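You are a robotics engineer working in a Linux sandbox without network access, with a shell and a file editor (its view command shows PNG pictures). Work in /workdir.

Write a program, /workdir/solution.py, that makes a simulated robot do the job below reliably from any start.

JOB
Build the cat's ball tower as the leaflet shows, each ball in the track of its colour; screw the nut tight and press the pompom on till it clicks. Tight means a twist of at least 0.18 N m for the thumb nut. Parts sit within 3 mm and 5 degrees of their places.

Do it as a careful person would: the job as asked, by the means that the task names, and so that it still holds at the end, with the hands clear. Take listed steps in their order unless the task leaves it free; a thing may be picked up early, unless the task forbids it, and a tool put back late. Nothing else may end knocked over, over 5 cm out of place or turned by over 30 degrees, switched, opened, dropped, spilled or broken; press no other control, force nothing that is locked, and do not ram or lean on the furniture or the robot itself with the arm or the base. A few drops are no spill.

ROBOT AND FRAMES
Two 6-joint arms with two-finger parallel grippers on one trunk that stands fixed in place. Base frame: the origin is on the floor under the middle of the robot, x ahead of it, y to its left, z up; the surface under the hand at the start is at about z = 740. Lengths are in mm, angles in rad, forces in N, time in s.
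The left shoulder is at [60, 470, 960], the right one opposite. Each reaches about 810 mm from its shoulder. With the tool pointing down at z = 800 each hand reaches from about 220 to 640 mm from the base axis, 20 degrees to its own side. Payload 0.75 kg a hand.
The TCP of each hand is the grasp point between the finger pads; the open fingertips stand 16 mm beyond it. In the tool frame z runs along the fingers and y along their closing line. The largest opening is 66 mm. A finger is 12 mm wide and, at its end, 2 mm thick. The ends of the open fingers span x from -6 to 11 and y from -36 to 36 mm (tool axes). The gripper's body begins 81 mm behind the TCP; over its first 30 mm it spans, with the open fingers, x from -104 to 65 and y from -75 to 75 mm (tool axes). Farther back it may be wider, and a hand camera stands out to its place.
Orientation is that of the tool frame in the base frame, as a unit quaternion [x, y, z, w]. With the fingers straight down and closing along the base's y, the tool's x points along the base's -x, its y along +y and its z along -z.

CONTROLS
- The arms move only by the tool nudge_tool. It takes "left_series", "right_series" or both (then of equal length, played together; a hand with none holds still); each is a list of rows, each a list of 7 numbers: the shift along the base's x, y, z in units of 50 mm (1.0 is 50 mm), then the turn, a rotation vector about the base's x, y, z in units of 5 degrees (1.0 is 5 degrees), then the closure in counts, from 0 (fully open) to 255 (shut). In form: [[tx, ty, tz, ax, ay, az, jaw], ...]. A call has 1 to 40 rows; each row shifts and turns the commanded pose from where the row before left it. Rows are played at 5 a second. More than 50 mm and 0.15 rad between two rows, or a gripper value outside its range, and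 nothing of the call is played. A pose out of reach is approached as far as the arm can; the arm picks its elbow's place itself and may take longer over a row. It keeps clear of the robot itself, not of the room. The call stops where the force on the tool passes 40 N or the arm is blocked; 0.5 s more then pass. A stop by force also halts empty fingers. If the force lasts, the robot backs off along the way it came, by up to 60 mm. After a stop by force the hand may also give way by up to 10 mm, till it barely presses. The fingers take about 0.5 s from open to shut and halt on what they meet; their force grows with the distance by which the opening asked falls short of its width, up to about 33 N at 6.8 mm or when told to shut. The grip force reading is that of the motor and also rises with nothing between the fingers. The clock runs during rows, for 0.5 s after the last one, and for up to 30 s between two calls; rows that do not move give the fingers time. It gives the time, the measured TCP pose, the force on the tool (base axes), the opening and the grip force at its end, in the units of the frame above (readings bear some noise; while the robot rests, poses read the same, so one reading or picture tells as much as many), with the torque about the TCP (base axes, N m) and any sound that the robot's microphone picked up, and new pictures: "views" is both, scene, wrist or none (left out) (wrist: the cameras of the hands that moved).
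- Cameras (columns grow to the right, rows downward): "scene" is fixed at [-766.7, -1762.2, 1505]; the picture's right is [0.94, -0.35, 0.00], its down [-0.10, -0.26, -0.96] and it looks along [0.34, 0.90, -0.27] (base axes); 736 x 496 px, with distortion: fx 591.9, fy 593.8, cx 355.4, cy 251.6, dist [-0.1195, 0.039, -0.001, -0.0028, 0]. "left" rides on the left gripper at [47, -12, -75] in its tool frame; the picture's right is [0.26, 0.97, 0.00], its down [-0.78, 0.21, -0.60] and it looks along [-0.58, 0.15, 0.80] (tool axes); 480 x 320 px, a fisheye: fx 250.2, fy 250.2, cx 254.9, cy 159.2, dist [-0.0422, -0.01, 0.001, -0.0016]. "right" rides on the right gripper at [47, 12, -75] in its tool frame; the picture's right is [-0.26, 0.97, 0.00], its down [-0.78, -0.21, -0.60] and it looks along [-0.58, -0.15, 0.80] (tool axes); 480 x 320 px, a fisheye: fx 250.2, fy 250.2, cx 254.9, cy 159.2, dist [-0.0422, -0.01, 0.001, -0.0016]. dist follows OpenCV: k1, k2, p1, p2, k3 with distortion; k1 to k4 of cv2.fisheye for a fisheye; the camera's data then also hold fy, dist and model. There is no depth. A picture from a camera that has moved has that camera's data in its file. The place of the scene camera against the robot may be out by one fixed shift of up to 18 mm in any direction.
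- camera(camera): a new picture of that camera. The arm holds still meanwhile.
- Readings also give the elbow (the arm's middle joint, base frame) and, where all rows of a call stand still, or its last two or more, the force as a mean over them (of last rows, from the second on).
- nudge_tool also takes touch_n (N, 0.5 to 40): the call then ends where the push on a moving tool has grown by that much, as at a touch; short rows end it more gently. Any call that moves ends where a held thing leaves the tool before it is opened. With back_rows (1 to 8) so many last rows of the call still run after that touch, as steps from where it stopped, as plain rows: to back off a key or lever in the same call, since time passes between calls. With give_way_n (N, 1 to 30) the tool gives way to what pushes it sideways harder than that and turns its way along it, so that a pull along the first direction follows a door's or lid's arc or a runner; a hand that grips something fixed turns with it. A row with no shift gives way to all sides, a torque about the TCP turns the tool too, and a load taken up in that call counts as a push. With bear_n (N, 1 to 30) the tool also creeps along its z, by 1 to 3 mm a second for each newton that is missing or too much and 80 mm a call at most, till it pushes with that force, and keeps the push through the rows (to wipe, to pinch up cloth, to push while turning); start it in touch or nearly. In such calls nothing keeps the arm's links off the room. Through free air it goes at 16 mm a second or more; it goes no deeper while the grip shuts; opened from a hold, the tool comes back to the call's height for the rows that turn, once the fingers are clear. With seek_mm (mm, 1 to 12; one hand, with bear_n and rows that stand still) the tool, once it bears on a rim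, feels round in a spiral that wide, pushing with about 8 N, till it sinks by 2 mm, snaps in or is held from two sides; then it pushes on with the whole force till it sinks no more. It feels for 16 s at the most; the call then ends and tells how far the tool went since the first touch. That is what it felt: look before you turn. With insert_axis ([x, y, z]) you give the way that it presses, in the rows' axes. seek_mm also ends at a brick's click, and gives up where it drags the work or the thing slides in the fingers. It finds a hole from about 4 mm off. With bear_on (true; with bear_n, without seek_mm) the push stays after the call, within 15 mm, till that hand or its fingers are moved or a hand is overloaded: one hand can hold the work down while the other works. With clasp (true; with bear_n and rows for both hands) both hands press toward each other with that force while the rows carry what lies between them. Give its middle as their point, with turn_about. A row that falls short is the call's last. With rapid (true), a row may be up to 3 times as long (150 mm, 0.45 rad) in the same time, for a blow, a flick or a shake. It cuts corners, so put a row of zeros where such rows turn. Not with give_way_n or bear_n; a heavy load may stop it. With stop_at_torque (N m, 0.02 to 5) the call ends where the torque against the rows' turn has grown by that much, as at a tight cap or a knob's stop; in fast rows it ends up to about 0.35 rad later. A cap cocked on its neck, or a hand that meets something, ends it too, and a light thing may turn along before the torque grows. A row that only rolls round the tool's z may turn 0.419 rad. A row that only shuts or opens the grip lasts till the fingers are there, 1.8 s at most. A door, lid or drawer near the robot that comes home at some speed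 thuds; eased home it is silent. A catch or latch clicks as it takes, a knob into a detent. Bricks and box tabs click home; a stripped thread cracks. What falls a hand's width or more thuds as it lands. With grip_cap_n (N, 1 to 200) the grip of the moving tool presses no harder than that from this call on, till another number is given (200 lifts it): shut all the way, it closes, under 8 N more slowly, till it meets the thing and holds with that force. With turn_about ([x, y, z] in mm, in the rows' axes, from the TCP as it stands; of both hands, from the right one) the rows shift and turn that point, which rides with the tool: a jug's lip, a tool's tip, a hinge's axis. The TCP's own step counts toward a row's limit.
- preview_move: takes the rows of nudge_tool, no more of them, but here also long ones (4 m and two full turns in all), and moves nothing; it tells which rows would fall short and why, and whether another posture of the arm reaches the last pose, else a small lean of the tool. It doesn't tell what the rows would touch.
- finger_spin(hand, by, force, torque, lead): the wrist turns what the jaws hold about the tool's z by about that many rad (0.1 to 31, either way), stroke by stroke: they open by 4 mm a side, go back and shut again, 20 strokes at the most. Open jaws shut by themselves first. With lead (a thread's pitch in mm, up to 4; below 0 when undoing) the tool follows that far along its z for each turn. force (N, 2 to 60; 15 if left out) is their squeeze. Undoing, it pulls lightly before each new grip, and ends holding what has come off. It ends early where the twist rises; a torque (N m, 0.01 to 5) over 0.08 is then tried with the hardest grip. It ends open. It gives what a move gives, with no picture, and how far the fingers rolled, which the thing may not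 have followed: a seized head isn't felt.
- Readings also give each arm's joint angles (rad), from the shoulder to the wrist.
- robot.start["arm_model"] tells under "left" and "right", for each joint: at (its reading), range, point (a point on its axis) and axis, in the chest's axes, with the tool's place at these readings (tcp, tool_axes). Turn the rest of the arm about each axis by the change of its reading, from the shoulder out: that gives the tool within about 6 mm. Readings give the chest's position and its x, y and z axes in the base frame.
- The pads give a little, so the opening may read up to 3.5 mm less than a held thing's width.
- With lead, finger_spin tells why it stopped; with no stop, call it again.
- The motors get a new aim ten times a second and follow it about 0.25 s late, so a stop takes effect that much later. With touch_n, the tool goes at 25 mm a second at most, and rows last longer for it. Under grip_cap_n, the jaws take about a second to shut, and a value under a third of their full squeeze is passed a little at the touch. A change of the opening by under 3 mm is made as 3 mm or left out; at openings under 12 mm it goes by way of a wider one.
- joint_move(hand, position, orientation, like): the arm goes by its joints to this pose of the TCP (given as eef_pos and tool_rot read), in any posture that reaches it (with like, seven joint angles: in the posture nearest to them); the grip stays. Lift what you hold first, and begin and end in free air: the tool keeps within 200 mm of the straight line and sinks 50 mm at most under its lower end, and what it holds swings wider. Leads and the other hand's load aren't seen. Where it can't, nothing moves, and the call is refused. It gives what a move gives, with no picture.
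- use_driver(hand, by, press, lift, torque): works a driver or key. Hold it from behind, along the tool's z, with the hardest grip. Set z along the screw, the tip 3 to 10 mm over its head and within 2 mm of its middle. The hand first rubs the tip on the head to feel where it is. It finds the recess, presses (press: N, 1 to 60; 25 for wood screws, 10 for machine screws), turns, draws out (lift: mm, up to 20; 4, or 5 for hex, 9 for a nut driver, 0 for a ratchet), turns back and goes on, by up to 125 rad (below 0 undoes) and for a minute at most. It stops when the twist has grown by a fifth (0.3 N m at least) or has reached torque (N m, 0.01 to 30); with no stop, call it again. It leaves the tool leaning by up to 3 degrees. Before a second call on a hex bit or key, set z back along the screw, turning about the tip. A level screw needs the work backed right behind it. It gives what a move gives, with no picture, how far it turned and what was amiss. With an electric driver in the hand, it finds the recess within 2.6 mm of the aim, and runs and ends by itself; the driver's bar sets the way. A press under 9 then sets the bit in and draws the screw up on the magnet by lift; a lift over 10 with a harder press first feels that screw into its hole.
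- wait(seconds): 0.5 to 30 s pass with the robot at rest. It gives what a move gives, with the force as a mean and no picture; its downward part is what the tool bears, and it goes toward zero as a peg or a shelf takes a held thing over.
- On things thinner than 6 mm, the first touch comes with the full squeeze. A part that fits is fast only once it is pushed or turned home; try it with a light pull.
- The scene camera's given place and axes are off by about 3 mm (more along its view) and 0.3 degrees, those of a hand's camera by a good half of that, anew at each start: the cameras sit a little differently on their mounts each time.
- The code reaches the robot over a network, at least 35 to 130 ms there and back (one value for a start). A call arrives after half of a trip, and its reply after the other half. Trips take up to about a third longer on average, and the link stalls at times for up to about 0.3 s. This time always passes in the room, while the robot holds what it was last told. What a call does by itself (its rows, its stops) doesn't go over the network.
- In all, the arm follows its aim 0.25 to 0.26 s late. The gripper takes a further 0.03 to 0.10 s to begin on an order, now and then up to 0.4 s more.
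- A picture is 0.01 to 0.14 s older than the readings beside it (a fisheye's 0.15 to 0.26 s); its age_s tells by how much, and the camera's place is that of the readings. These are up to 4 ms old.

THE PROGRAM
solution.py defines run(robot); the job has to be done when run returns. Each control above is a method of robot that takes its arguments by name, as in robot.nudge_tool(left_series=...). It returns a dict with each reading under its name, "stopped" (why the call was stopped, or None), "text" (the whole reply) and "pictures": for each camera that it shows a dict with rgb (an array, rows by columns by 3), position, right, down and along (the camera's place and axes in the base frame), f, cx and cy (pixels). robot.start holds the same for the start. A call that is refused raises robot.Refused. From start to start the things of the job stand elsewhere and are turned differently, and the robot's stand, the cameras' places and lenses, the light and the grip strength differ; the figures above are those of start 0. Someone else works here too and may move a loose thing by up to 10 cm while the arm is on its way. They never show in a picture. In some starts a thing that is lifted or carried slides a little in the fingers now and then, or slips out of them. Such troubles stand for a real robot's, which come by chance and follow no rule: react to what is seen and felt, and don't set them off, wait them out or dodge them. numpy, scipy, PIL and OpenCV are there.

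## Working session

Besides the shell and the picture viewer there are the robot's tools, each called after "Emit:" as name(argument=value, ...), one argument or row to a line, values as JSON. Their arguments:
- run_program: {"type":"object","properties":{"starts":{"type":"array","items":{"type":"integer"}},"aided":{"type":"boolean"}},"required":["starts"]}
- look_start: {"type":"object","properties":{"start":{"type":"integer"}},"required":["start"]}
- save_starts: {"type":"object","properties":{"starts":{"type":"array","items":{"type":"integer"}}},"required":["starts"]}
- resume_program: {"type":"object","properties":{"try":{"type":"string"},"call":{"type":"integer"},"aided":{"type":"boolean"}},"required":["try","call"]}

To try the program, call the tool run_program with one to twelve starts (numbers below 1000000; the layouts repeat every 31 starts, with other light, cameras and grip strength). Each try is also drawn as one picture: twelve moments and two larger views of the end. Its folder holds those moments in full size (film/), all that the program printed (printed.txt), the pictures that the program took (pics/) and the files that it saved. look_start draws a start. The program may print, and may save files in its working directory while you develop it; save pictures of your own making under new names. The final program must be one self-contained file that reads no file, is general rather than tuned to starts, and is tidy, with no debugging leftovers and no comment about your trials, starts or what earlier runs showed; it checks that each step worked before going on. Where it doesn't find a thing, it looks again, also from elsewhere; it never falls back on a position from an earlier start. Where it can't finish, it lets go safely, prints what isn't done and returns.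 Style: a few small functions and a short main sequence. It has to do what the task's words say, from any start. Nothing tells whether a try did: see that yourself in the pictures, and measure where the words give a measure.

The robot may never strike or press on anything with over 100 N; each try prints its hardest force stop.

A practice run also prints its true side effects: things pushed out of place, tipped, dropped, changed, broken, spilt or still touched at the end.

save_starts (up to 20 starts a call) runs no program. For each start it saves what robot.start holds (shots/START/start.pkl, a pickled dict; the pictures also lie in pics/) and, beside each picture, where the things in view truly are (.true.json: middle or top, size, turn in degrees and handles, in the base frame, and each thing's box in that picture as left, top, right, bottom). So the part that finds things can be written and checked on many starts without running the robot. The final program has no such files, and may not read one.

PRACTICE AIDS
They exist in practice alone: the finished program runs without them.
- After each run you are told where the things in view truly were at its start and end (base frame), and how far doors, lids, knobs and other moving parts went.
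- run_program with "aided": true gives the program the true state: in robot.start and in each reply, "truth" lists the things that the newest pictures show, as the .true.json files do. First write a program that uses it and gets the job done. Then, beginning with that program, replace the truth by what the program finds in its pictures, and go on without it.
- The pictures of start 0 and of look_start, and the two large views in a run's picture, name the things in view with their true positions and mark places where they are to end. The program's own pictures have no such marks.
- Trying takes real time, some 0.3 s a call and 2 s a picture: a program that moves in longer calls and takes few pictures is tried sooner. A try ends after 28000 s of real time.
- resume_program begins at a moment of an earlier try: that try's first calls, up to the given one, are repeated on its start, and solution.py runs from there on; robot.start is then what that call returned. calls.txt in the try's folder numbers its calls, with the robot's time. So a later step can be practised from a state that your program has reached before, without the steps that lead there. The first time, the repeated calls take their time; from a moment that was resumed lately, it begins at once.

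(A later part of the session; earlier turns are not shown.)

```bash
cd /workdir; cat src/e_steps.py
```

```text
# ---------------------------------------------------------------- handling parts

# At this tilt the hand clears both the post and the table.
LEANING = 44
TILTS = [LEANING, 47, 41]
REACH = 675  # from the shoulder, as far as an arm follows its aim well at the post's top


def sight_part(scene, arm, part, reach):
    """Corrects a part's place from a new picture."""
    views = [arm.look()]
    place, share = fit(views, part.kind, part.place, 4)
    if share < 0.7 or apart(place, part.place) > 4:
        found = scene.locate(views, part.kind, part.place, reach)
        if not found and (share < 0.4 or apart(place, part.place) > 4):
            raise Failed(f"the {part.kind.name} is no longer where it was")
        place = found[0] if found else place
    log('  sight', part.kind.name, place - part.place, round(share, 2))
    part.place = place


def sight_tower(scene, view):
    """Corrects the tower's place from its topmost part other than a spacer."""
    storey = max(i for i, kind in enumerate(scene.stack) if kind is not SPACER)
    kind = scene.stack[storey]
    last = at_height(scene.base, scene.foot(storey))
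    guesses = [last] + [place for _, place in spot([view], kind, last, 130)[:3]]
    place, share = max((fit([view], kind, guess, 8) for guess in guesses), key=lambda found: found[1])
    log('  tower', kind.name, (place - scene.base)[:2], round(share, 2))
    if share < 0.45:
        raise Failed("the tower is not where it was")
    scene.base = at_height(place, TABLE)


def visit_tower(scene, arm, axes):
    scene.give_way_to(arm)
    arm.opening_asked = FULL_OPENING
    arm.travel(at_height(scene.base, TRAVEL), axes)
    view = arm.look()
    sight_tower(scene, view)
    return view


def holds(arm, kind, within=None):
    return abs(arm.opening + 1.5 - kind.width) < (within or (8 if kind is CAP else 3.5))


def check_grip(arm, kind, within=None):
    if not holds(arm, kind, within):
        raise Failed(f"the {kind.name} is not in the fingers")


def grip(arm, kind, foot):
    arm.set_opening(0)
    log('  closed', arm.opening)
    check_grip(arm, kind, None if kind in (CAP, POMPOM) else 2)
    tcp, axes = arm.tool()
    arm.held = axes.T @ (foot - tcp) * [1, 0, 1]


def sight_held(arm, kind, axes):
    """Corrects where a part sits in the fingers. Returns these tool axes, tilted to keep it upright if it has swung."""
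    view = arm.look()
    check_grip(arm, kind)
    foot, now = arm.pose()
    share, swing = max(fit_swing(view, kind, foot, guess) for guess in (0, 9, -9, 18, -18)) if len(kind.edges) > 1 else (0, 0)
    view.swing = swing if share > 0.7 and abs(swing) > 4.5 else 0.0
    tilted, middle = about_y(np.radians(view.swing)), arm.tool()[0] + now @ GRIP
    place, agreed = fit([view], kind, foot)
    log('  held', kind.name, 'swing %.1f (%.2f)' % (swing, share), now.T @ (place - foot), round(agreed, 2), arm.opening, 'SWUNG' * bool(view.swing))
    held = GRIP + (now @ tilted).T @ ((place if agreed > 0.6 else foot) - middle)
    # The fingers centre the part, so what is seen across them is an error of the camera's place.
    arm.errors[10] -= held[1]
    arm.held = held * [1, 0, 1]
    return axes @ tilted


def release(arm, opening):
    arm.held, arm.load = GRIP, None
    arm.set_opening(opening)


def take(scene, arm, part, axes, short=0):
    """Closes in on a part, looking at it on the way, and grips it."""
    kind, lift = part.kind, part.kind.grip * UP - short * axes[:, 2]
    scene.give_way_to(arm)
    arm.opening_asked = FULL_OPENING
    arm.travel(part.place + lift + 70 * UP, axes)
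    for rise, reach in ((25, 20), (3, 12)):
        sight_part(scene, arm, part, reach)
        arm.opening_asked = kind.width + 17
        if not arm.sink(part.place + lift + rise * UP, axes, within=4):
            raise Failed(f"the hand met something on its way to the {kind.name}")
    arm.settle(part.place + lift, axes, 1.2)
    sight_part(scene, arm, part, 8)
    log('  at grip', arm.pose()[0] - part.place - lift, arm.force)
    grip(arm, kind, part.place)
    if kind not in (CAP, POMPOM):
        sight_held(arm, kind, axes)
    arm.load = part, axes, arm.held
    scene.parts.remove(part)


def carry(scene, arm, point, axes, height=TABLE + 42):
    """Carries the held part to a point, rising no sooner and no higher than the things on the way require."""
    kind, obstacles, poses = arm.load[0].kind, scene.obstacles(), [arm.pose()]
    hand = hand_points(arm.opening) - arm.held
    load = solid(0 * UP, TEASER + 12 if kind in (CAP, POMPOM) else kind.radius, kind.height)
    way, z = arm.sweep(point, axes), max(height, poses[0][0][2])
    for (here, here_axes), (ahead, ahead_axes) in zip(way, way[1:] + way[-1:]):
        while z < TRAVEL and crowding(obstacles, at_height(ahead, z) + np.vstack([hand @ ahead_axes.T, load]), 12):
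            z += 4
        poses += [(at_height(here, z), here_axes)] * (2 if z > poses[-1][0][2] + 20 else 1)
    path = [q for start, end in zip(poses, poses[1:] + [(point, axes)]) for q in arm.line(start, end, 30)]
    log('  carry', len(path), [round(p[0][2] - TABLE) for p in poses[1::2]], all(map(arm.can_aim, path)))
    if all(map(arm.can_aim, path)):
        arm.follow(path)
    else:
        arm.travel(point, axes, POST_TOP + 30)
    check_grip(arm, kind, 9)


def put_down(scene, arm, place, axes):
    part, _, arm.held = arm.load
    carry(scene, arm, place + 25 * UP, axes)
    arm.sink(place + 6 * UP, axes)
    arm.sink(place - UP, axes)
    log('  put', arm.pose()[0] - place, arm.force)
    part.place = at_height(arm.pose()[0], TABLE)
    scene.parts.append(part)
    release(arm, part.kind.width + 17)
    arm.go(arm.pose()[0] + 45 * UP, axes)


def set_aside(scene, part, places, tilts=(LEANING,)):
    """Moves a part to the nearest of these places that a hand can take it to."""
    kind, obstacles = part.kind, scene.obstacles([part])
    places = places[np.argsort(np.linalg.norm(places - part.place, axis=1))]
    for limit in (0.6, 3, np.inf):
        for arm in sorted(scene.arms, key=lambda arm: apart(arm.shoulder, part.place)):
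            for start in stances(arm, part.place + kind.grip * UP, tilts, kind.width + 17, obstacles, 70)[:1]:
                for place in places[:300:3]:
                    for end in stances(arm, place + kind.grip * UP, [start.tilt], kind.width + 17, obstacles, 70, OFFSETS[start.sign])[:1]:
                        if end.cost < limit:
                            log('aside', kind.name, arm.side, place, start.cost, start.tilt, end.cost)
                            take(scene, arm, part, start.axes)
                            return put_down(scene, arm, place, end.axes)
    raise Failed(f"no place to set the {kind.name} aside was found")


# ---------------------------------------------------------------- moving the tower

def slide_base(scene, place):
    """Slides the base, which is too heavy to lift, by the foot of its post."""
    arm, height = scene.right, POST.grip * UP
    options = stances(arm, scene.base + height, [LEANING], 34, scene.obstacles(tower=False), TRAVEL - TABLE - POST.grip)
    options = [stance for stance in options if arm.reaches(at_height(place, TRAVEL), stance.axes)]
    if not options:
        raise Failed("the base is out of reach")
    axes, pull = options[0].axes, 4 * UP
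    visit_tower(scene, arm, axes)
    arm.opening_asked = 34
    arm.go(scene.base + height, axes)
    arm.settle(scene.base + height, axes, 1.2)
    grip(arm, POST, scene.base)
    while apart(arm.pose()[0], place) > 4 and np.linalg.norm(pull) < 25:
        here = at_height(arm.pose()[0], TABLE)
        goal = here + 6 * unit(place - here)
        arm.push(goal, axes, pull, rest=1)
        pull = pull + 0.3 * (goal - arm.pose()[0]) * [1, 1, 0]
        log('  haul', arm.pose()[0] - place, pull, arm.force, arm.opening)
    arm.push(arm.pose()[0], axes, 0 * UP)
    scene.base = at_height(arm.pose()[0], TABLE)
    release(arm, 40)
    arm.go(at_height(scene.base, TRAVEL), axes)
    visit_tower(scene, arm, axes)


def shortfall(scene, place):
    """By how much a place for the tower is too far out for the farther arm."""
    return max(apart(place, arm.shoulder) for arm in scene.arms) - REACH


def in_the_way(scene, place, points, radius):
    """Which parts of this radius, standing at these points, the base would meet on its way to a place."""
    way = np.linspace(scene.base, place, 5)[1:, None]
    return np.linalg.norm(way - points, axis=2).min(0) < BASE.radius + radius


def place_tower(scene):
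    """Brings the tower within easy reach of both arms. Sets aside the small parts that are in the way."""
    if shortfall(scene, scene.base) <= 0:
        return
    small = [part for part in scene.parts if part.kind in (SPACER, ROOF, NUT)]
    spots = {part: scene.free_places(part.kind.radius + 5, scene.obstacles([part])) for part in small}

    def to_clear(place):
        return {part: spots[part][~in_the_way(scene, place, spots[part], part.kind.radius + 16)]
                for part in small if in_the_way(scene, place, part.place, part.kind.radius + 7)}

    def cost(place):
        moves = [np.linalg.norm(free - part.place, axis=1).min(initial=1e4) for part, free in to_clear(place).items()]
        return max(shortfall(scene, place) + 12, 0) + apart(place, scene.base) / 20 + 12 * len(moves) + sum(moves) / 30

    places = scene.free_places(BASE.radius, scene.obstacles(small, tower=False), swept=True)
    place = min([scene.base, *places], key=cost)
    log('place tower', place - scene.base, shortfall(scene, scene.base), shortfall(scene, place), [p.kind.name for p in to_clear(place)])
    for part in sorted(to_clear(place), key=lambda part: -part.kind.radius):
        free = scene.free_places(part.kind.radius + 5, scene.obstacles([part]))
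        set_aside(scene, part, free[~in_the_way(scene, place, free, part.kind.radius + 16)])
    if place is not scene.base:
        slide_base(scene, place)


# ---------------------------------------------------------------- stacking

def plan_stacking(scene, kind):
    """The part, arm and tool axes (at the part, at the post) that suit best."""
    plans, seat, opening = [], at_height(scene.base, scene.top() + kind.grip), kind.width + 17
    for part in [part for part in scene.parts if part.kind is kind]:
        near_part, near_post = scene.obstacles([part]), scene.obstacles([part], tower=False)
        for arm, sign in product(scene.arms, (1, -1)):
            for start in stances(arm, part.place + kind.grip * UP, TILTS, opening, near_part, 70, OFFSETS[sign])[:1]:
                for end in stances(arm, seat, [start.tilt], opening, near_post, TRAVEL - seat[2], OFFSETS[sign])[:1]:
                    cost = start.cost + end.cost + apart(part.place, arm.shoulder) / 2000
                    plans.append((cost, part, arm, start.axes, end.axes))
    if not plans:
        raise Failed(f"no {kind.name} was found within reach")
    log(kind.name, [(round(float(p[0]), 2), p[2].side) for p in sorted(plans, key=lambda plan: plan[0])[:3]])
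    return min(plans, key=lambda plan: plan[0])[1:]


def bring_over_post(scene, arm, kind, axes):
    """Carries the held part over the post's tip. Returns the tool axes that hold it upright there."""
    above, upright = at_height(scene.base, POST_TOP + 14), axes
    if kind in DISCS:
        point, near = min(arm.sweep(above, axes), key=lambda pose: abs(apart(pose[0], above) - kind.radius - 25))
        carry(scene, arm, at_height(point, above[2]), near, above[2])
        level_here = sight_held(arm, kind, near)
        upright = axes @ near.T @ level_here
        if not arm.reaches(above, upright) and not np.allclose(upright, axes):
            raise Failed(f"the {kind.name} hangs askew")
        arm.go(arm.pose()[0], level_here)
    carry(scene, arm, above, upright)
    return sight_held(arm, kind, upright)


def thread(scene, arm, kind, axes, seat):
    """Slides the held part over the post's tip and shoulder.

    A blocked arm pushes outward, so the part is aimed a little inward, where that frees it.
    """
    for inward, aside in ((0.8, 0), (1.8, 0), (1.2, 1.8), (1.2, -1.8), (-1.2, 0)):
        axis = scene.base - about_z(np.radians(arm.outward(scene.base))) @ [inward, aside, 0]
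        if arm.pose()[0][2] > POST_TOP - 6:
            arm.settle(at_height(axis, POST_TOP + 7), axes, 1.2)
            if apart(arm.pose()[0], axis) > 5:
                break
        elif arm.pose()[0][2] < SHOULDER + 10:
            arm.go(at_height(axis, SHOULDER + 18), axes, step=5)
        if arm.sink(at_height(axis, max(SHOULDER - 12, seat + 3)), axes, step=12, within=3):
            return
        log('  STUCK', inward, aside, arm.pose()[0] - at_height(scene.base, 0), arm.force)
        check_grip(arm, kind)
        arm.go(arm.pose()[0] + 6 * UP, axes)
    raise Failed(f"the {kind.name} did not go over the post")


def lower_to_seat(scene, arm, kind, axes, seat):
    arm.sink(at_height(scene.base, seat + 7), axes, within=3)
    arm.sink(at_height(scene.base, seat), axes)
    log('  seat', arm.pose()[0] - at_height(scene.base, seat), arm.force)
    check_grip(arm, kind)
    if arm.pose()[0][2] > seat + 5:
        raise Failed(f"the {kind.name} stuck on the post")


def check_in_place(scene, arm, kind):
    if not scene.shows_in_place(arm.look(), kind):
        raise Failed(f"the {kind.name} is not seen in its place")


def stack(scene, kind):
    part, arm, at_part, at_post = plan_stacking(scene, kind)
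    view = visit_tower(scene, arm, at_post)
    take(scene, arm, part, at_part)
    upright = bring_over_post(scene, arm, kind, at_post)
    sight_tower(scene, view)
    thread(scene, arm, kind, upright, scene.top())
    # From here on the post holds the part upright, and the hand has to lean clear of it.
    arm.held = GRIP + at_post.T @ upright @ (arm.held - GRIP)
    lower_to_seat(scene, arm, kind, at_post, scene.top())
    release(arm, kind.width + 14)
    arm.go(at_height(scene.base, TRAVEL), at_post)
    check_in_place(scene, arm, kind)
    log('  truth', [(t['name'], t['centre'], t['tilt']) for t in arm.robot.truth or [] if apart(t['centre'], scene.base) < 14 and t['name'] in ('tower base', kind.name, 'tower ' + kind.name)])


def lay_ball(scene, kind):
    """Lays a ball in the near side of the topmost channel."""
    part, (radius, floor), plans = scene.part(kind), scene.channel(), []
    near_part, near_post = scene.obstacles([part]), scene.obstacles([part], tower=False)
    for arm, sign in product(scene.arms, (1, -1)):
        place = at_height(scene.base, floor + 2) - radius * level(arm.outward(scene.base) + 22 * sign)
        starts = stances(arm, part.place + kind.grip * UP, [20, 10, 0, 30, 40, 46], 49, near_part, 70, OFFSETS[sign])
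        ends = stances(arm, place + kind.grip * UP, [30, 38, 20], 42, near_post, 90, sign * np.array([25, 35, 15, 45]))
        if starts and ends:
            plans.append((starts[0].cost + ends[0].cost + apart(part.place, arm.shoulder) / 1000, arm, place, starts[0], ends[0]))
    if not plans:
        raise Failed(f"the {kind.name} is out of reach")
    cost, arm, place, start, end = min(plans, key=lambda plan: plan[0])
    log(kind.name, arm.side, cost, start.tilt, end.tilt)
    take(scene, arm, part, start.axes)
    # The ball turns with the hand, so it is steered by the point under its middle in the hand's last pose.
    arm.held = arm.held + kind.radius * (start.axes[2] - end.axes[2])
    carry(scene, arm, place + 30 * UP, end.axes)
    arm.sink(place + 3 * UP, end.axes)
    arm.settle(place, end.axes, 1.5)
    log('  ball', arm.pose()[0] - place, arm.force, arm.opening)
    check_grip(arm, kind)
    release(arm, 42)
    arm.go(place + 90 * UP, end.axes)
    check_in_place(scene, arm, kind)
```

```bash
cd /workdir; cat src/f_finish.py src/g_main.py; cat dev/rec.py tmp/exp.py dev/build.sh dev/sum.sh
```

```text
# ---------------------------------------------------------------- the nut

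TIGHT = 0.3  # N m, as read: well over what is asked, and less than turns the tower
# The hand's sweep to either side and its tilt; the first pair that keeps the elbow well bent is used.
WIDE_STROKES = [(50, 25), (50, 35), (50, 45), (40, 45), (30, 48)]
SHORT_STROKES = [(24, 15), (24, 22), (24, 29), (20, 36)]


def beside(arm, point, offset, tilt):
    """Tool axes with the camera underneath, which leaves the wrist free to roll either way."""
    return arm.facing(point, offset + 180, -tilt)


def swing(arm, point, tilt, start, end, **options):
    """Swings the leaning hand round the upright line through a point."""
    offsets = np.linspace(start, end, int(abs(end - start) / 5) + 2)[1:]
    arm.follow([arm.nearest(point, beside(arm, point, offset, tilt)) for offset in offsets], **options)


def feel_nut(scene, arm):
    """Corrects the tower's place across the fingers that hold the nut."""
    check_grip(arm, NUT, 1.8)
    point, axes = arm.pose()
    across = unit(axes[:, 1] * [1, 1, 0])
    scene.base = scene.base + across * (across @ (point - scene.base))


def nut_grip(scene):
    return at_height(scene.base, scene.foot(scene.stack.index(NUT)) + NUT.grip)


def stroke(scene, arm, sweep, tilt, steps):
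    """Grips the nut, turns it clockwise and lets go. Returns the twist it took."""
    arm.settle(nut_grip(scene), beside(arm, scene.base, sweep, tilt), 1.0)
    arm.set_opening(0)
    feel_nut(scene, arm)
    offsets = np.linspace(sweep, -sweep, steps + 1)
    for start, end in zip(offsets, offsets[1:]):
        swing(arm, nut_grip(scene), tilt, start, end, free=False, rest=0)
        scene.nut_turned += start - end
        twist = min(arm.torque[2], -arm.torque @ arm.tool()[1][:, 2] / np.cos(np.radians(tilt)))
        log('  turn', round(scene.nut_turned), round(end), (arm.pose()[0] - nut_grip(scene)).round(1), arm.force, arm.torque[2], round(twist, 2), arm.opening)
        feel_nut(scene, arm)
        if twist > TIGHT:
            break
    arm.set_opening(NUT.width + 14)
    swing(arm, nut_grip(scene), tilt, end, sweep)
    log('  truth', scene.base[:2], tr(arm, 'nut', 'base'))
    return twist


def screw_nut(scene):
    """Runs the nut down in wide strokes, and tightens it in short ones with the hand more upright."""
    arm = min(scene.arms, key=lambda arm: apart(arm.shoulder, scene.base))
    visit_tower(scene, arm, arm.facing(scene.base, 25, LEANING))
    for choices, steps, turns in ((WIDE_STROKES, 1, 5), (SHORT_STROKES, 4, 9)):
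        for sweep, tilt in choices:
            if arm.joints(nut_grip(scene), beside(arm, scene.base, sweep, tilt))[2] > 1.05:
                break
        axes = beside(arm, scene.base, sweep, tilt)
        log('screw', arm.side, sweep, tilt, apart(arm.shoulder, scene.base))
        arm.opening_asked = NUT.width + 18
        arm.travel(nut_grip(scene) + 20 * UP, axes, POST_TOP + 14)
        arm.sink(nut_grip(scene), axes, step=12)
        while scene.nut_turned < 360 * turns:
            if stroke(scene, arm, sweep, tilt, steps) > TIGHT and steps > 1:
                arm.go(at_height(scene.base, TRAVEL))
                return
    raise Failed("the nut does not get tight")


# ---------------------------------------------------------------- the teaser

# Ways to pinch the lying teaser: the end, how far short of its middle, the fingers' angles to the stalk, a cost.
PINCHES = [(CAP, 0, [0, 8, 16, 24, 156, 164, 172, 180], 0), (CAP, 13, [72, 80, 88, 95], 0.6),
           (POMPOM, 0, [0, 15, 30, 42, 138, 150, 165, 180], 0.8)]
SOCKET_RINGS = [(0, 0, 360), (2.4, 0, 60), (4.2, 30, 60), (4.8, 0, 60), (6.4, 15, 30)]  # radius, first angle, step


def sight_teaser(scene):
    """Looks at the teaser from close by. Returns its cap, its pompom and all else that is in the way."""
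    arm, ends = scene.right, [scene.part(CAP), scene.part(POMPOM)]
    above, obstacles = (ends[0].place + ends[1].place) / 2 + 100 * UP, scene.obstacles(ends)
    options = stances(arm, above, [36, LEANING, 20, 54], FULL_OPENING, obstacles, 0)
    scene.give_way_to(arm)
    arm.opening_asked = FULL_OPENING
    arm.travel(above, options[0].axes if options else arm.facing(above, 20, 54))
    for part in ends:
        sight_part(scene, arm, part, 20)
    log('  teaser', ends[0].place, ends[1].place, apart(ends[0].place, ends[1].place), bearing(ends[1].place - ends[0].place), tr(arm, 'teaser'))
    return *ends, obstacles


def cap_stances(arm, place, heading, obstacles):
    """The ways to lean over a lying teaser and grip its cap, when it points along `heading`."""
    offset = heading + 180 - arm.outward(place)
    return stances(arm, place + CAP.grip * UP, [LEANING, 36, 28], CAP.width + 17, obstacles, 60, [offset])


def pinches(scene, arm, pointing, obstacles):
    """The ways to pinch the lying teaser, as (cost, end, stance, how far short), the best first."""
    found = []
    for kind, short, angles, cost in PINCHES:
        end = scene.part(kind)
        offsets = pointing - arm.outward(end.place) + np.outer([1, -1], angles).ravel()
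        for stance in stances(arm, end.place + kind.grip * UP, [30, LEANING, 15], kind.width + 17, obstacles, 45, offsets, short):
            skew = abs(stance.axes[:, 1] @ level(pointing + (90 if short else 0)))
            found.append((stance.cost + cost + skew, end, stance, short))
    return sorted(found, key=lambda pinch: pinch[0])


def turn_teaser(scene, cap, pompom, obstacles):
    """Lays the teaser where and how its cap can be gripped for the post."""
    arm, pointing, plans = scene.right, bearing(pompom.place - cap.place), []
    places = scene.free_places(TEASER + 16, obstacles)
    places = places[np.argsort([apart(place, cap.place) / 4 + abs(apart(place, arm.shoulder) - 430) for place in places])]
    for (cost, end, start, short), place, offset in product(pinches(scene, arm, pointing, obstacles)[:5], places[:240:8], (42, -42)):
        turn = about_z(np.radians(arm.outward(place) + 180 + offset - pointing))
        axes, cap_place = turn @ start.axes, place + turn @ (cap.place - end.place)
        ends = stances(arm, place + end.kind.grip * UP, [start.tilt], end.kind.width + 17, obstacles, 45,
                       [bearing(axes[:, 0]) - arm.outward(place)], short)
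        grips = ends and cap_stances(arm, cap_place, arm.outward(place) + 180 + offset, obstacles)
        if grips:
            plans.append((cost + ends[0].cost + grips[0].cost + apart(place, end.place) / 500, end, start, short, place, turn))
    if not plans or min(plan[0] for plan in plans) > 12:
        raise Failed("the teaser cannot be laid within reach")
    cost, end, start, short, place, turn = min(plans, key=lambda plan: plan[0])
    other = pompom if end is cap else cap
    log('turn teaser', cost, end.kind.name, short, start.cost, start.tilt, round(wrapped(bearing(start.axes[:, 0]) - pointing)), place, bearing(turn[:, 0]))
    take(scene, arm, end, start.axes, short)
    scene.parts.remove(other)
    other.place = place + turn @ (other.place - end.place)
    put_down(scene, arm, place, turn @ start.axes)
    scene.parts.append(other)


def take_teaser(scene):
    """Grips the teaser's cap. Returns the tilt at which the hand then holds it upright."""
    arm = scene.right
    for _ in range(3):
        cap, pompom, obstacles = sight_teaser(scene)
        options = cap_stances(arm, cap.place, bearing(pompom.place - cap.place), obstacles)
        log('  options', [(round(o.cost, 2), o.tilt) for o in options])
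        if options and options[0].cost < 2:
            take(scene, arm, cap, options[0].axes)
            scene.parts.remove(pompom)
            check_grip(arm, CAP, 2.5)
            axes = arm.tool()[1]
            along = axes.T @ unit(pompom.place + POMPOM.grip * UP - cap.place - CAP.grip * UP)
            arm.held = (arm.held + axes.T @ (CAP.grip * UP) - CAP_LENGTH / 2 * along) * [1, 0, 1]
            return np.degrees(np.arctan2(-along[0], -along[2]))
        turn_teaser(scene, cap, pompom, obstacles)
    raise Failed("the teaser's cap cannot be gripped")


def upright_teaser(arm, tip, tilt):
    """Tool axes that hold the teaser upright over the post, with wrist and elbow well bent."""
    def ease(axes):
        q = arm.joints(tip, axes)
        return min(q[4], 0.6) + min(q[2], 1.2)
    return max((beside(arm, tip, offset, tilt) for offset in (0, 15, -15, 25, -25, 35, -35)), key=ease)


def touch_down(arm, point, axes):
    """Sets the held cap lightly on the post, and returns the height at which it comes to rest."""
    arm.go(at_height(arm.pose()[0], POST_TOP + 10), axes)
    arm.settle(at_height(point, POST_TOP + 8), axes, 0.7)
    for force in (2, 4, 6, 7):
        arm.push(at_height(point, arm.pose()[0][2] - 3), axes, -force * UP)
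    log('  touch', (arm.pose()[0] - at_height(point, POST_TOP)).round(1), arm.force, arm.opening)
    check_grip(arm, CAP)
    return arm.pose()[0][2]


def find_socket(scene, arm, axes):
    """Feels round until the post's tip enters the cap, which then sinks deeper than it does beside the socket."""
    beside_it = touch_down(arm, scene.base + 7 * level(arm.outward(scene.base) + 90), axes)
    rings = [radius * level(arm.outward(scene.base) + 180 + angle) for radius, first, step in SOCKET_RINGS
             for angle in range(first, 360, step)]
    for shift in rings:
        if touch_down(arm, scene.base + shift, axes) < beside_it - 4:
            log('  socket', shift)
            return
    raise Failed("the cap's socket was not found")


def fit_teaser(scene):
    arm = scene.right
    if scene.clicked:
        return
    visit_tower(scene, arm, arm.facing(scene.base, 25, LEANING))
    tilt = take_teaser(scene)
    axes = upright_teaser(arm, at_height(scene.base, POST_TOP), tilt)
    arm.travel(at_height(scene.base, POST_TOP + 16), axes, POST_TOP + 40)
    check_grip(arm, CAP)
    log('  truth', tilt, arm.q, arm.pose()[0], scene.base, tr(arm, 'teaser', 'base'))
    find_socket(scene, arm, axes)
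    seat, arm.sounds = arm.pose()[0], []
    for force in range(9, 34, 3):
        arm.push(at_height(seat, arm.pose()[0][2] - 1), axes, -force * UP)
        log('  press', force, (arm.pose()[0] - seat).round(1), arm.force, arm.opening, arm.sounds)
        scene.clicked = any("snap" in sound or "click" in sound for sound in arm.sounds)
        if scene.clicked or arm.pose()[0][2] < seat[2] - 7:
            break
    arm.push(arm.pose()[0], axes, 0 * UP)
    if not scene.clicked:
        raise Failed("the teaser did not click")
    release(arm, CAP.width + 20)
    arm.go(arm.pose()[0] - 100 * axes[:, 2], axes)
    arm.go(arm.pose()[0] + 30 * UP, axes)
    log('  truth', tr(arm, 'teaser', 'base', 'nut'))


# ---------------------------------------------------------------- the job

def clear_hand(scene, arm):
    """Lays back what a hand still holds, and takes it out of the way."""
    if arm.load and holds(arm, arm.load[0].kind, 9):
        put_down(scene, arm, arm.load[0].place, arm.load[1])
    elif arm.opening_asked == 0:
        release(arm, min(arm.opening + 16, FULL_OPENING))
    arm.go(at_height(arm.pose()[0], max(arm.pose()[0][2], TRAVEL + 30)), step=25)
    arm.anchor()
    arm.park()


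def clear_hands(scene):
    for arm in sorted(scene.arms, key=lambda arm: apart(arm.pose()[0], arm.shoulder + [270, 0, 0]), reverse=True):
        for _ in range(4):
            try:
                clear_hand(scene, arm)
                break
            except (Failed, arm.robot.Refused) as trouble:
                print(f"While clearing the hands: {trouble}.")
                log('CLEAR', trouble)
        else:
            raise Failed(f"the {arm.side} hand cannot get clear")


def look_again(scene):
    """Maps the table anew. Returns pictures of the tower from two sides."""
    views = [visit_tower(scene, scene.right, scene.right.facing(scene.base, offset, LEANING)) for offset in (25, -25)]
    scene.right.park()
    scene.map_table(scene.look_round())
    return views


def attempt(scene, step, *kinds):
    """Carries out a step. After a mishap it clears the hands, looks round and tries again."""
    for tries in range(5):
        try:
            views = look_again(scene) if tries and step is not Scene.survey else []
            if not any(scene.shows_in_place(view, kind) for view in views for kind in kinds):
                step(scene, *kinds)
            break
        except (Failed, scene.left.robot.Refused) as trouble:
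            print(f"Mishap: {trouble}.")
            log('MISHAP', trouble)
            clear_hands(scene)
    else:
        raise Failed(step.__name__.replace("_", " ") + "".join(" " + kind.name for kind in kinds))
    for kind in kinds:
        scene.add(kind)


def build(scene):
    attempt(scene, Scene.survey)
    save_state(scene, 'survey')
    attempt(scene, place_tower)
    for ball_kind, cover in zip(BALLS, [*TRACKS, ROOF]):
        attempt(scene, stack, SPACER)
        attempt(scene, lay_ball, ball_kind)
        attempt(scene, stack, cover)
    save_state(scene, 'roof')
    attempt(scene, stack, NUT)
    save_state(scene, 'nut')
    attempt(scene, screw_nut)
    save_state(scene, 'tight')
    attempt(scene, fit_teaser)
    clear_hands(scene)
# ---- development recorder (not part of the final program)
import pickle as _pk, sys as _sys
np.set_printoptions(suppress=True,linewidth=200,precision=2)
_out=open('out.txt','w'); REC=[]
def log(*a): _out.write(' '.join(map(str,a))+'\n'); _out.flush()
class Rec:
    def __init__(s,robot): s._r=robot; s.start=robot.start; s.Refused=robot.Refused; s.n=0; s.truth=robot.start.get('truth'); REC.append(('start',{},robot.start))
    def __getattr__(s,name):
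        def call(**kw):
            r=getattr(s._r,name)(**kw); s.n+=1; REC.append((name,kw,r))
            if r.get('truth'): s.truth=r['truth']
            extra=[l for l in r['text'].split('\n') if not l.startswith(('time_s','left_','right_','chest','head','left joints','right joints','taken','truth'))]
            if r['stopped'] or extra: log('   #%d'%s.n,name,r.get('time_s'),r['stopped'],extra)
            return r
        return call
def dump(): _pk.dump(REC,open('rec.pkl','wb'))
def true_at(robot,name,near=None):
    c=[t for t in robot.truth if t['name']==name]
    if not c: return None
    t=min(c,key=lambda t:0 if near is None else apart(t['centre'],near)); return t
KINDS={k.name:k for k in [BASE,*TRACKS,*BALLS,ROOF,SPACER,NUT,CAP,POMPOM,STAND]}
def save_state(sc,name):
    rb=sc.left.robot
    st=dict(n=rb.n,arms=[{k:v for k,v in a.__dict__.items() if k not in('robot','reply')} for a in sc.arms],
      sc={k:v for k,v in sc.__dict__.items() if k not in('left','right','arms','stack','parts','wanted')},
      stack=[k.name for k in sc.stack],wanted=[k.name for k in sc.wanted],parts=[(p.kind.name,p.place) for p in sc.parts])
    _pk.dump(st,open('state_%s.pkl'%name,'wb')); log('== state',name,'call',rb.n)
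def load_state(robot,blob):
    import base64,zlib
    st=_pk.loads(zlib.decompress(base64.b64decode(blob))); sc=Scene.__new__(Scene); sc.__dict__.update(st['sc']); arms=[]
    for d in st['arms']:
        a=Arm.__new__(Arm); a.__dict__.update(d); a.robot=robot; a.reply=robot.start; arms.append(a)
    sc.left,sc.right=sc.arms=tuple(arms); sc.stack=[KINDS[n] for n in st['stack']]; sc.wanted=[KINDS[n] for n in st['wanted']]
    sc.parts=[Part(KINDS[n],p) for n,p in st['parts']]; robot.n=st['n']; return sc
def tr(arm,*names):
    arm.look(); return [(t['name'],t['centre'],t['yaw'],t['tilt']) for t in arm.robot.truth or [] if 'centre' in t and any(n in t['name'] for n in names)]
def run(robot):
    robot=Rec(robot)
    try:
        build(Scene(robot)); log('DONE'); print('DONE',robot.n)
    except Failed as e: log('FAILED',e); print('FAILED',e)
    finally: dump()
#!/bin/bash
# dev build: src + recorder + experiment [state.pkl to embed as STATE]
cd /workdir; cat src/*.py dev/rec.py ${1:-tmp/exp.py} > solution.py
if [ -n "$2" ]; then python -c "
import sys,base64,zlib,pickle; b=open('$2','rb').read(); print('STATE=%r'%base64.b64encode(zlib.compress(b))); print('resume at call',pickle.loads(b)['n'],file=sys.stderr)" >> solution.py; fi
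python -m py_compile solution.py
#!/bin/bash
# short account of each run of a batch
for f in /workdir/runs/$1_start*/out.txt; do
echo "$(basename $(dirname $f)) stuck=$(grep -c STUCK $f) touches=$(grep -c '  touch' $f) swung=$(grep -c SWUNG $f) twist=$(grep '  turn ' $f | tail -1 | awk '{print $(NF-1)}') $(grep 'MISHAP\|CLEAR\|FAILED\|DONE' $f | cut -c1-70 | sed 's/MISHAP the//' | tr '\n' ';')"
done
```

```bash
cd /workdir; cat dev/off.py dev/sub.py dev/tl.py dev/moves.py dev/mont.py; bash dev/sum.sh 029
```

```text
import pickle,glob,sys,json,base64,zlib,numpy as np,cv2
np.set_printoptions(suppress=True,linewidth=200,precision=2)
for f in sorted(glob.glob('/workdir/src/*.py')): exec(compile(open(f).read(),f,'exec'))
def log(*a): print(*a) if VERB else None
VERB=True
KINDS={k.name:k for k in [BASE,*TRACKS,*BALLS,ROOF,SPACER,NUT,CAP,POMPOM,STAND]}
class Fake:
    def __init__(s,start): s.start=start
def rec(run): return pickle.load(open('/workdir/runs/%s/rec.pkl'%run,'rb'))
def state(run,name,start=None):
    st=pickle.load(open('/workdir/runs/%s/state_%s.pkl'%(run,name),'rb')); sc=Scene.__new__(Scene); sc.__dict__.update(st['sc']); arms=[]
    for d in st['arms']:
        a=Arm.__new__(Arm); a.__dict__.update(d); a.robot=None; arms.append(a)
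    sc.left,sc.right=sc.arms=tuple(arms); sc.stack=[KINDS[n] for n in st['stack']]; sc.wanted=[KINDS[n] for n in st['wanted']]
    sc.parts=[Part(KINDS[n],p) for n,p in st['parts']]; return sc
def views_of(R,sc,lo=0,hi=10**6):
    out=[]
    for i,(n,kw,r) in enumerate(R):
        if lo<=i<=hi and kw.get('views')=='wrist':
            a=sc.left if 'left_series' in kw else sc.right
            a.read(r); v=View(a); v.n=i; v.raw=r['pictures'][a.side]['rgb']; out.append(v)
    return out
def truths(R,lo=0,hi=10**6):
    T={}
    for i,(n,kw,r) in enumerate(R):
        if lo<=i<=hi:
            for t in r.get('truth') or []:
                if 'centre' in t: T.setdefault((t['name'],tuple(t['centre'][:2])),t)
    return list(T.values())
def aims(R,a):
    "replay commanded joint aims of arm a: yields (i,aim,q,reply,kw)"
    tcp=ax=None
    for i,(n,kw,r) in enumerate(R):
        if n=='joint_move' and kw['hand']==a.side:
            tcp=np.array(kw['position']); ax=Rotation.from_quat(kw['orientation']).as_matrix()
        elif n=='nudge_tool' and a.side+'_series' in kw and tcp is not None:
            for row in kw[a.side+'_series']:
                tcp=tcp+50*np.array(row[:3]); ax=Rotation.from_rotvec(np.radians(5*np.array(row[3:6]))).as_matrix()@ax
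        else: continue
        a.read(r); yield i,a.inverse(tcp,ax),a.q.copy(),r,kw
def layout(s):
    seen={}
    for f in glob.glob('/workdir/shots/%d/pics/*.true.json'%s):
        d=json.load(open(f))
        for t in (d if isinstance(d,list) else d.get('things',d)):
            if 'centre' in t: seen[(t['name'],tuple(t['centre']))]=t
    return list(seen.values())
def jac(a,q):
    t,ax=a.forward(q); J=np.zeros((6,6))
    for k in range(6):
        d=np.zeros(6); d[k]=1e-5; t2,ax2=a.forward(q+d); J[:3,k]=(t2-t)/1e-2; J[3:,k]=turn_between(ax,ax2)/1e-5
    return J
def sub(f,a,b):
    s=open(f).read(); assert s.count(a)==1,(f,a,s.count(a)); open(f,'w').write(s.replace(a,b))
# timeline: tl.py run lo hi name...
import sys,pickle,numpy as np
np.set_printoptions(suppress=True,linewidth=200,precision=1)
R=pickle.load(open('/workdir/runs/%s/rec.pkl'%sys.argv[1],'rb')); lo,hi=int(sys.argv[2]),int(sys.argv[3]); last=None
for i in range(lo,min(hi+1,len(R))):
    n,kw,r=R[i]; s='left' if 'left_series' in kw or kw.get('hand')=='left' else 'right'
    T=[(t['name'][:14],[int(x) for x in t['centre']],t['tilt']) for t in r.get('truth') or [] if 'centre' in t and any(k in t['name'] for k in sys.argv[4:])]
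    print(i,s[0],len(kw.get(s+'_series',[])),np.array(r[s+'_eef_pos']).round().astype(int),r[s+'_opening'],np.array(r[s+'_contact_force']),r.get('heard') or '',T if T!=last else '"'); last=T
# jumps of things while no hand is near them
import sys,pickle,numpy as np,glob
for f in sorted(sum((glob.glob('/workdir/runs/%s/rec.pkl'%a) for a in sys.argv[1:]),[])):
    R=pickle.load(open(f,'rb')); last={}; out=[]
    for i,(n,kw,r) in enumerate(R):
        for t in r.get('truth') or []:
            if 'centre' not in t or 'spacer' in t['name']: continue
            c=np.array(t['centre']); k=t['name']
            if k in last and np.linalg.norm((c-last[k][1])[:2])>18 and abs(c[2]-last[k][1][2])<7 and (c[2]<770 or 'base' in k) and not('ball' in k and c[2]>764):
                held=any(kw2.get(s+'_series',[[0]*7])[-1][6]>254 and np.linalg.norm(np.array(r2[s+'_eef_pos'])[:2]-c[:2])<45 for n2,kw2,r2 in R[last[k][0]:i+1] for s in('left','right'))
                if not held: out.append((k[:12],last[k][0],i,int(r['time_s']),(c-last[k][1])[:2].astype(int).tolist()))
            last[k]=(i,c)
    print(f.split('/')[3],out[:5])
import sys,cv2,numpy as np,glob,os
# mont.py out scale cols files...
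out,sc,cols=sys.argv[1],float(sys.argv[2]),int(sys.argv[3]); ims=[]
for f in sys.argv[4:]:
    a=cv2.imread(f)
    if 'scene' not in f and 'film' not in f and not os.environ.get('RAW'): a=a[::-1,::-1]
    a=cv2.resize(np.ascontiguousarray(a),(int(480*sc),int(320*sc)),interpolation=cv2.INTER_CUBIC if a.shape[1]<480*sc else cv2.INTER_AREA)
    cv2.putText(a,os.path.basename(f)[:-4],(3,14),0,0.5,(0,255,255),1); ims.append(a)
while len(ims)%cols: ims.append(ims[0]*0)
cv2.imwrite(out,np.vstack([np.hstack(ims[i:i+cols]) for i in range(0,len(ims),cols)]))
029_start1 stuck=0 touches=2 swung=0 twist=0.31 DONE;
029_start10 stuck=1 touches=6 swung=0 twist=0.3 DONE;
029_start12 stuck=4 touches=6 swung=0 twist=0.42 DONE;
029_start14 stuck=0 touches=2 swung=0 twist=0.39  yellow ball is not seen in its place; cap is not in the fingers; cap was not found;DONE;
029_start15 stuck=1 touches=2 swung=0 twist=0.32  yellow ball is not seen in its place;DONE;
029_start16 stuck=3 touches=2 swung=0 twist=0.34  right arm was stopped; tower is not where it was; left arm was stopped;DONE;
029_start17 stuck=1 touches=4 swung=0 twist=0.34 DONE;
029_start3 stuck=0 touches=38 swung=0 twist=0.36  cap's socket was not found;DONE;
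029_start4 stuck=1 touches=2 swung=0 twist=0.39  yellow track stuck on the post;DONE;
029_start6 stuck=1 touches=6 swung=1 twist=0.43 DONE;
029_start7 stuck=0 touches=0 swung=0 twist= MISHAP no spacer was found within reach;MISHAP no spacer was found within reach;MISHAP no spacer was found within reach;MISHAP no spacer was found within reach;MISHAP no spacer was found within reach;FAILED stack spacer;
029_start8 stuck=0 touches=2 swung=0 twist=0.43 DONE;
```

View /workdir/start0/pics/000_scene.png

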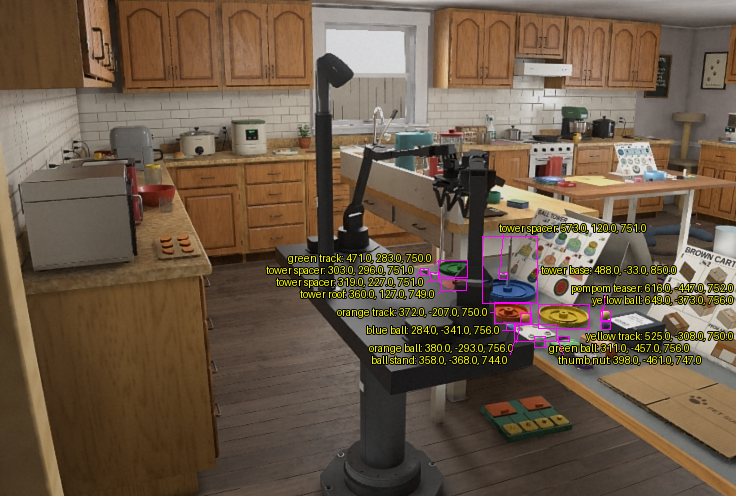

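```bash
cd /workdir; f=runs/029_start14/out.txt; grep -n 'MISHAP\|== state' $f; awk '/== state tight/{p=1} p' $f | grep -v ' sink' | cut -c1-230 | head -70
```

```text
42:== state survey call 44
213:MISHAP the yellow ball is not seen in its place
337:== state roof call 424
360:== state nut call 452
458:== state tight call 658
473:MISHAP the cap is not in the fingers
479:MISHAP the cap was not found
== state tight call 658
  tower nut [-1.46 -2.62] 0.83
  sight cap [-0.28 -1.09  0.  ] 1
  sight pompom [-0.61 -1.34  0.  ] 1.0
  teaser [ 591.45 -199.72  740.  ] [ 557.54 -155.13  740.  ] 56.0165430002893 127.26047483625776 [('pompom teaser', [577.0, -180.0, 752.0], 127.0, 91)]
  options [(np.float64(100.34), 28), (np.float64(111.94), 36)]
turn teaser 2.114639165518775 cap 13 0.9308097097993767 44 -80 [ 521.89 -239.28  740.  ] 37.27721504892396
  sight cap [-0.51  0.54  0.  ] 1
  sight cap [-0.06  0.36  0.  ] 1
  sight cap [ 0.26 -0.03  0.  ] 1
  at grip [-0.09 -0.15 -0.15] [-2.2 -1.4  2. ]
  closed 0.0
MISHAP the cap is not in the fingers
  tower nut [0.04 0.08] 0.82
  tower nut [-1.41  1.02] 0.85
    cand cap 0.34 0.76 [ 334. -592.  740.]
parts [('stand', array([ 357., -364.,  740.]))] 54813
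  tower nut [ 1.36 -0.8 ] 0.76
MISHAP the cap was not found
  tower nut [ 0.17 -0.09] 0.81
  tower nut [-1.23  0.85] 0.82
    cand cap 0.5 1 [ 342. -596.  740.]
    cand cap 0.38 0.86 [ 598. -165.  740.]
    cand pompom 0.31 0.51 [ 555. -127.  740.]
parts [('cap', array([ 598., -165.,  740.])), ('pompom', array([ 555., -127.,  740.])), ('stand', array([ 357., -364.,  740.]))] 56556
  tower nut [ 1.12 -0.9 ] 0.82
  sight cap [-0.76  3.24  0.  ] 1
  sight pompom [-0.07 -1.18  0.  ] 1.0
  teaser [ 597.13 -162.22  740.  ] [ 555.33 -127.98  740.  ] 54.03689432830873 140.68127964357214 [('pompom teaser', [579.0, -149.0, 752.0], 51.0, 91)]
  options [(np.float64(111.52), 28), (np.float64(122.24), 36), (np.float64(135.58), 44)]
turn teaser 9.652754854230775 cap 13 8.567301147001325 44 -88 [ 512.95 -248.12  740.  ] 23.41179730857877
  sight cap [-0.36 -0.    0.  ] 1
  sight cap [-0.43  0.29  0.  ] 1
  sight cap [ 2.28 -1.34  0.  ] 1
  at grip [-1.25  1.89 -0.11] [-2.8 -1.1  1.2]
  closed 20.1
  carry 21 [162, 162, 162, 162, 162, 162] True
  put [0.44 0.8  0.47] [-1.3 -0.9  6.6]
  sight cap [-0.73  0.52  0.  ] 1
  sight pompom [0.33 0.91 0.  ] 1.0
  teaser [ 512.66 -246.8   740.  ] [ 459.52 -232.03  740.  ] 55.15262592908792 164.46784652159798 [('pompom teaser', [488.0, -242.0, 752.0], 74.0, 91)]
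  options [(np.float64(0.08), 44), (np.float64(0.24), 36), (np.float64(0.4), 28)]
  sight cap [0.87 0.63 0.  ] 1
  sight cap [-2.16  0.64  0.  ] 1
  sight cap [0.43 0.39 0.  ] 1
  at grip [-0.58  0.82  0.47] [-1.6 -1.1  0.6]
  closed 23.1
  truth 47.0882879905811 [ 0.66  0.45  1.38  0.64  0.7  -0.95] [484.82 -32.95 973.75] [485.95 -32.12 740.  ] [('tower base', [488.0, -34.0, 850.0], -91.0, 0), ('pompom teaser', [486.0, -36.0, 1012.0], -20.0, 1)]
  touch [0.6 0.7 0.2] [-1.8 -1.6  7.4] 23.1
  touch [-0.3  0.5 -6.7] [4.  4.  1.9] 23.1
  socket [-0. -0.  0.]
  press 9 [-0.   0.3 -0.8] [ 0.7 -0.1  9.8] 23.1 []
  press 12 [ 0.3  0.5 -0.9] [-0.5 -0.1 13.5] 23.1 []
  press 15 [ 0.3  0.7 -1. ] [ 0.9  0.2 16. ] 23.1 []
   #838 nudge_tool 2081.6 None ['heard: snap']
  press 18 [ 0.7  0.6 -2.2] [ 1.6  1.6 19.4] 22.9 ['snap']
  truth [('tower base', [488.0, -34.0, 850.0], -91.0, 0), ('thumb nut', [488.0, -34.0, 940.0], -127.0, 0), ('pompom teaser', [488.0, -34.0, 990.0], -20.0, 0)]
DONE
```

```bash
cd /workdir; python dev/tl.py 029_start14 658 680 teaser | cut -c1-170; ls runs/029_start14/pics | tail -100 | tr '\n' ' ' | cut -c1-900
```

```text
658 r 5 [488 -39 993] 46.2 [-0.5  0.6 -1.4]  [('pompom teaser', [577, -180, 752], 91)]
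659 r 29 [486 -36 996] 66.0 [3.  3.1 0. ]  "
660 r 1 [486 -37 996] 66.0 [3.8 3.7 0.4]  "
661 r 40 [ 563 -164 1007] 66.0 [4.2 2.7 0.2]  "
662 r 12 [ 570 -177  851] 66.0 [0.3 0.6 0.8]  "
663 r 1 [ 570 -177  851] 66.0 [1.2 0.7 0.5]  "
664 r 1 [ 570 -177  851] 66.0 [1.  0.7 0.6]  "
665 r 1 [ 570 -177  851] 66.0 [0.5 0.1 0.9]  "
666 r 40 [ 571 -199 1005] 66.0 [-0.4 -0.2 -2.1]  "
667 r 39 [ 580 -209  840] 66.0 [-0.9 -0.7  0.8]  "
668 r 1 [ 580 -209  840] 66.0 [0.4 0.3 0.6]  "
669 r 6 [ 579 -208  810] 40.9 [1.2 0.2 0.8]  "
670 r 4 [ 577 -209  792] 40.9 [-1.   0.2  1.2]  "
671 r 1 [ 577 -209  792] 40.9 [-0.8  0.   0.9]  "
672 r 5 [ 577 -210  770] 40.9 [-2.1 -1.2  0.9]  "
673 r 3 [ 579 -208  768] 40.9 [-1.7 -1.8  1.8]  "
674 r 1 [ 579 -208  769] 40.9 [-2.2 -1.4  2. ]  "
675 r 3 [ 579 -208  768] 0.0 [-2.4 -0.2  0.9]  [('pompom teaser', [579, -149, 752], 91)]
676 r 3 [ 580 -208  769] 16.1 [-0.9  0.3  1.2]  "
677 r 13 [ 582 -211 1025] 16.1 [-0.1 -0.3 -0.7]  "
678 r 0 [ 583 -212 1025] 16.1 [2.9 1.5 0.8]  "
679 r 33 [ 326 -476 1052] 16.1 [1.8 0.  0.4]  "
680 l 3 [ 326  462 1059] 43.9 [ 0.6  0.1 -0.7]  "
751_left.json 751_left.png 753_left.json 753_left.png 755_left.json 755_left.png 757_left.json 757_left.png 761_left.json 761_left.png 763_left.json 763_left.png 765_left.json 765_left.png 768_right.json 768_right.png 770_right.json 770_right.png 772_right.json 772_right.png 774_right.json 774_right.png 776_right.json 776_right.png 780_right.json 780_right.png 782_right.json 782_right.png 784_right.json 784_right.png 786_right.json 786_right.png 789_right.json 789_right.png 797_right.json 797_right.png 800_right.json 800_right.png 804_left.json 804_left.png 806_left.json 806_left.png 808_left.json 808_left.png 810_left.json 810_left.png 814_left.json 814_left.png 816_left.json 816_left.png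 818_left.json 818_left.png 821_right.json 821_right.png 823_right.json 823_right.png 825_right.json 825_right.png 827_right.json 827_right.png 829_right.json 829_right.png 832_right.json 832_right.png 
```

```bash
cd /workdir; cp -r src tmp/src_029; python dev/moves.py '029_*' | cut -c1-200; grep -n -B14 -A3 'MISHAP' runs/029_start4/out.txt | cut -c1-150
```

```text
029_start1 []
029_start10 []
029_start12 []
029_start14 [('pompom tease', 674, 675, 1607, [2, 31])]
029_start15 []
029_start16 []
029_start17 []
029_start3 []
029_start4 []
029_start6 []
029_start7 [('tower base', 59, 60, 203, [39, -51])]
029_start8 []
170-      sink [1.07 0.16 0.73] 957 [ 0.6 -0.3  0. ]
171-      sink [ 0.03 -0.85 -0.27] 944 [ 0.2 -0.2  0.2]
172-      sink [ 1.12 -0.28 -0.03] 932 [-0.1 -1.3  2.4]
173-      sink [ 1.86 -1.23  1.41] 922 [2.  0.  0.3]
174-      sink [ 2.05 -0.76  6.37] 920 [-3.  -7.2  8.1]
175-  STUCK 0.8 0 [  1.5   -1.34 920.37] [-3.  -7.2  8.1]
176-      sink [1.44 0.3  2.79] 931 [ 2.5 -0.5  2.6]
177-      sink [ 2.22 -0.99  1.11] 920 [6.3 3.  1.9]
178-      sink [ 0.96 -2.48 -2.73] 911 [3.2 0.9 0.3]
179-      sink [ 0.24 -2.9  -1.93] 879 [ 1.5 -3.3  0.5]
180-      sink [ 0.48 -2.13 -2.16] 847 [-2.8 -8.9  2.8]
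181-      sink [ 0.78 -2.22 -0.57] 837 [-2.7 -9.1  2.6]
182-      sink [2.23 0.16 5.93] 837 [ -4.2 -11.5   7.4]
183-  seat [2.23 0.16 5.93] [ -4.2 -11.5   7.4]
184:MISHAP the yellow track stuck on the post
185-  carry 32 [233, 233, 233, 233, 233, 233, 233, 233, 233, 233, 233] True
186-      sink [-4.88 11.12  0.32] 746 [-1.1  0.2  0.6]
187-      sink [1.82 7.64 6.41] 745 [-3.2  0.9  6.9]
```

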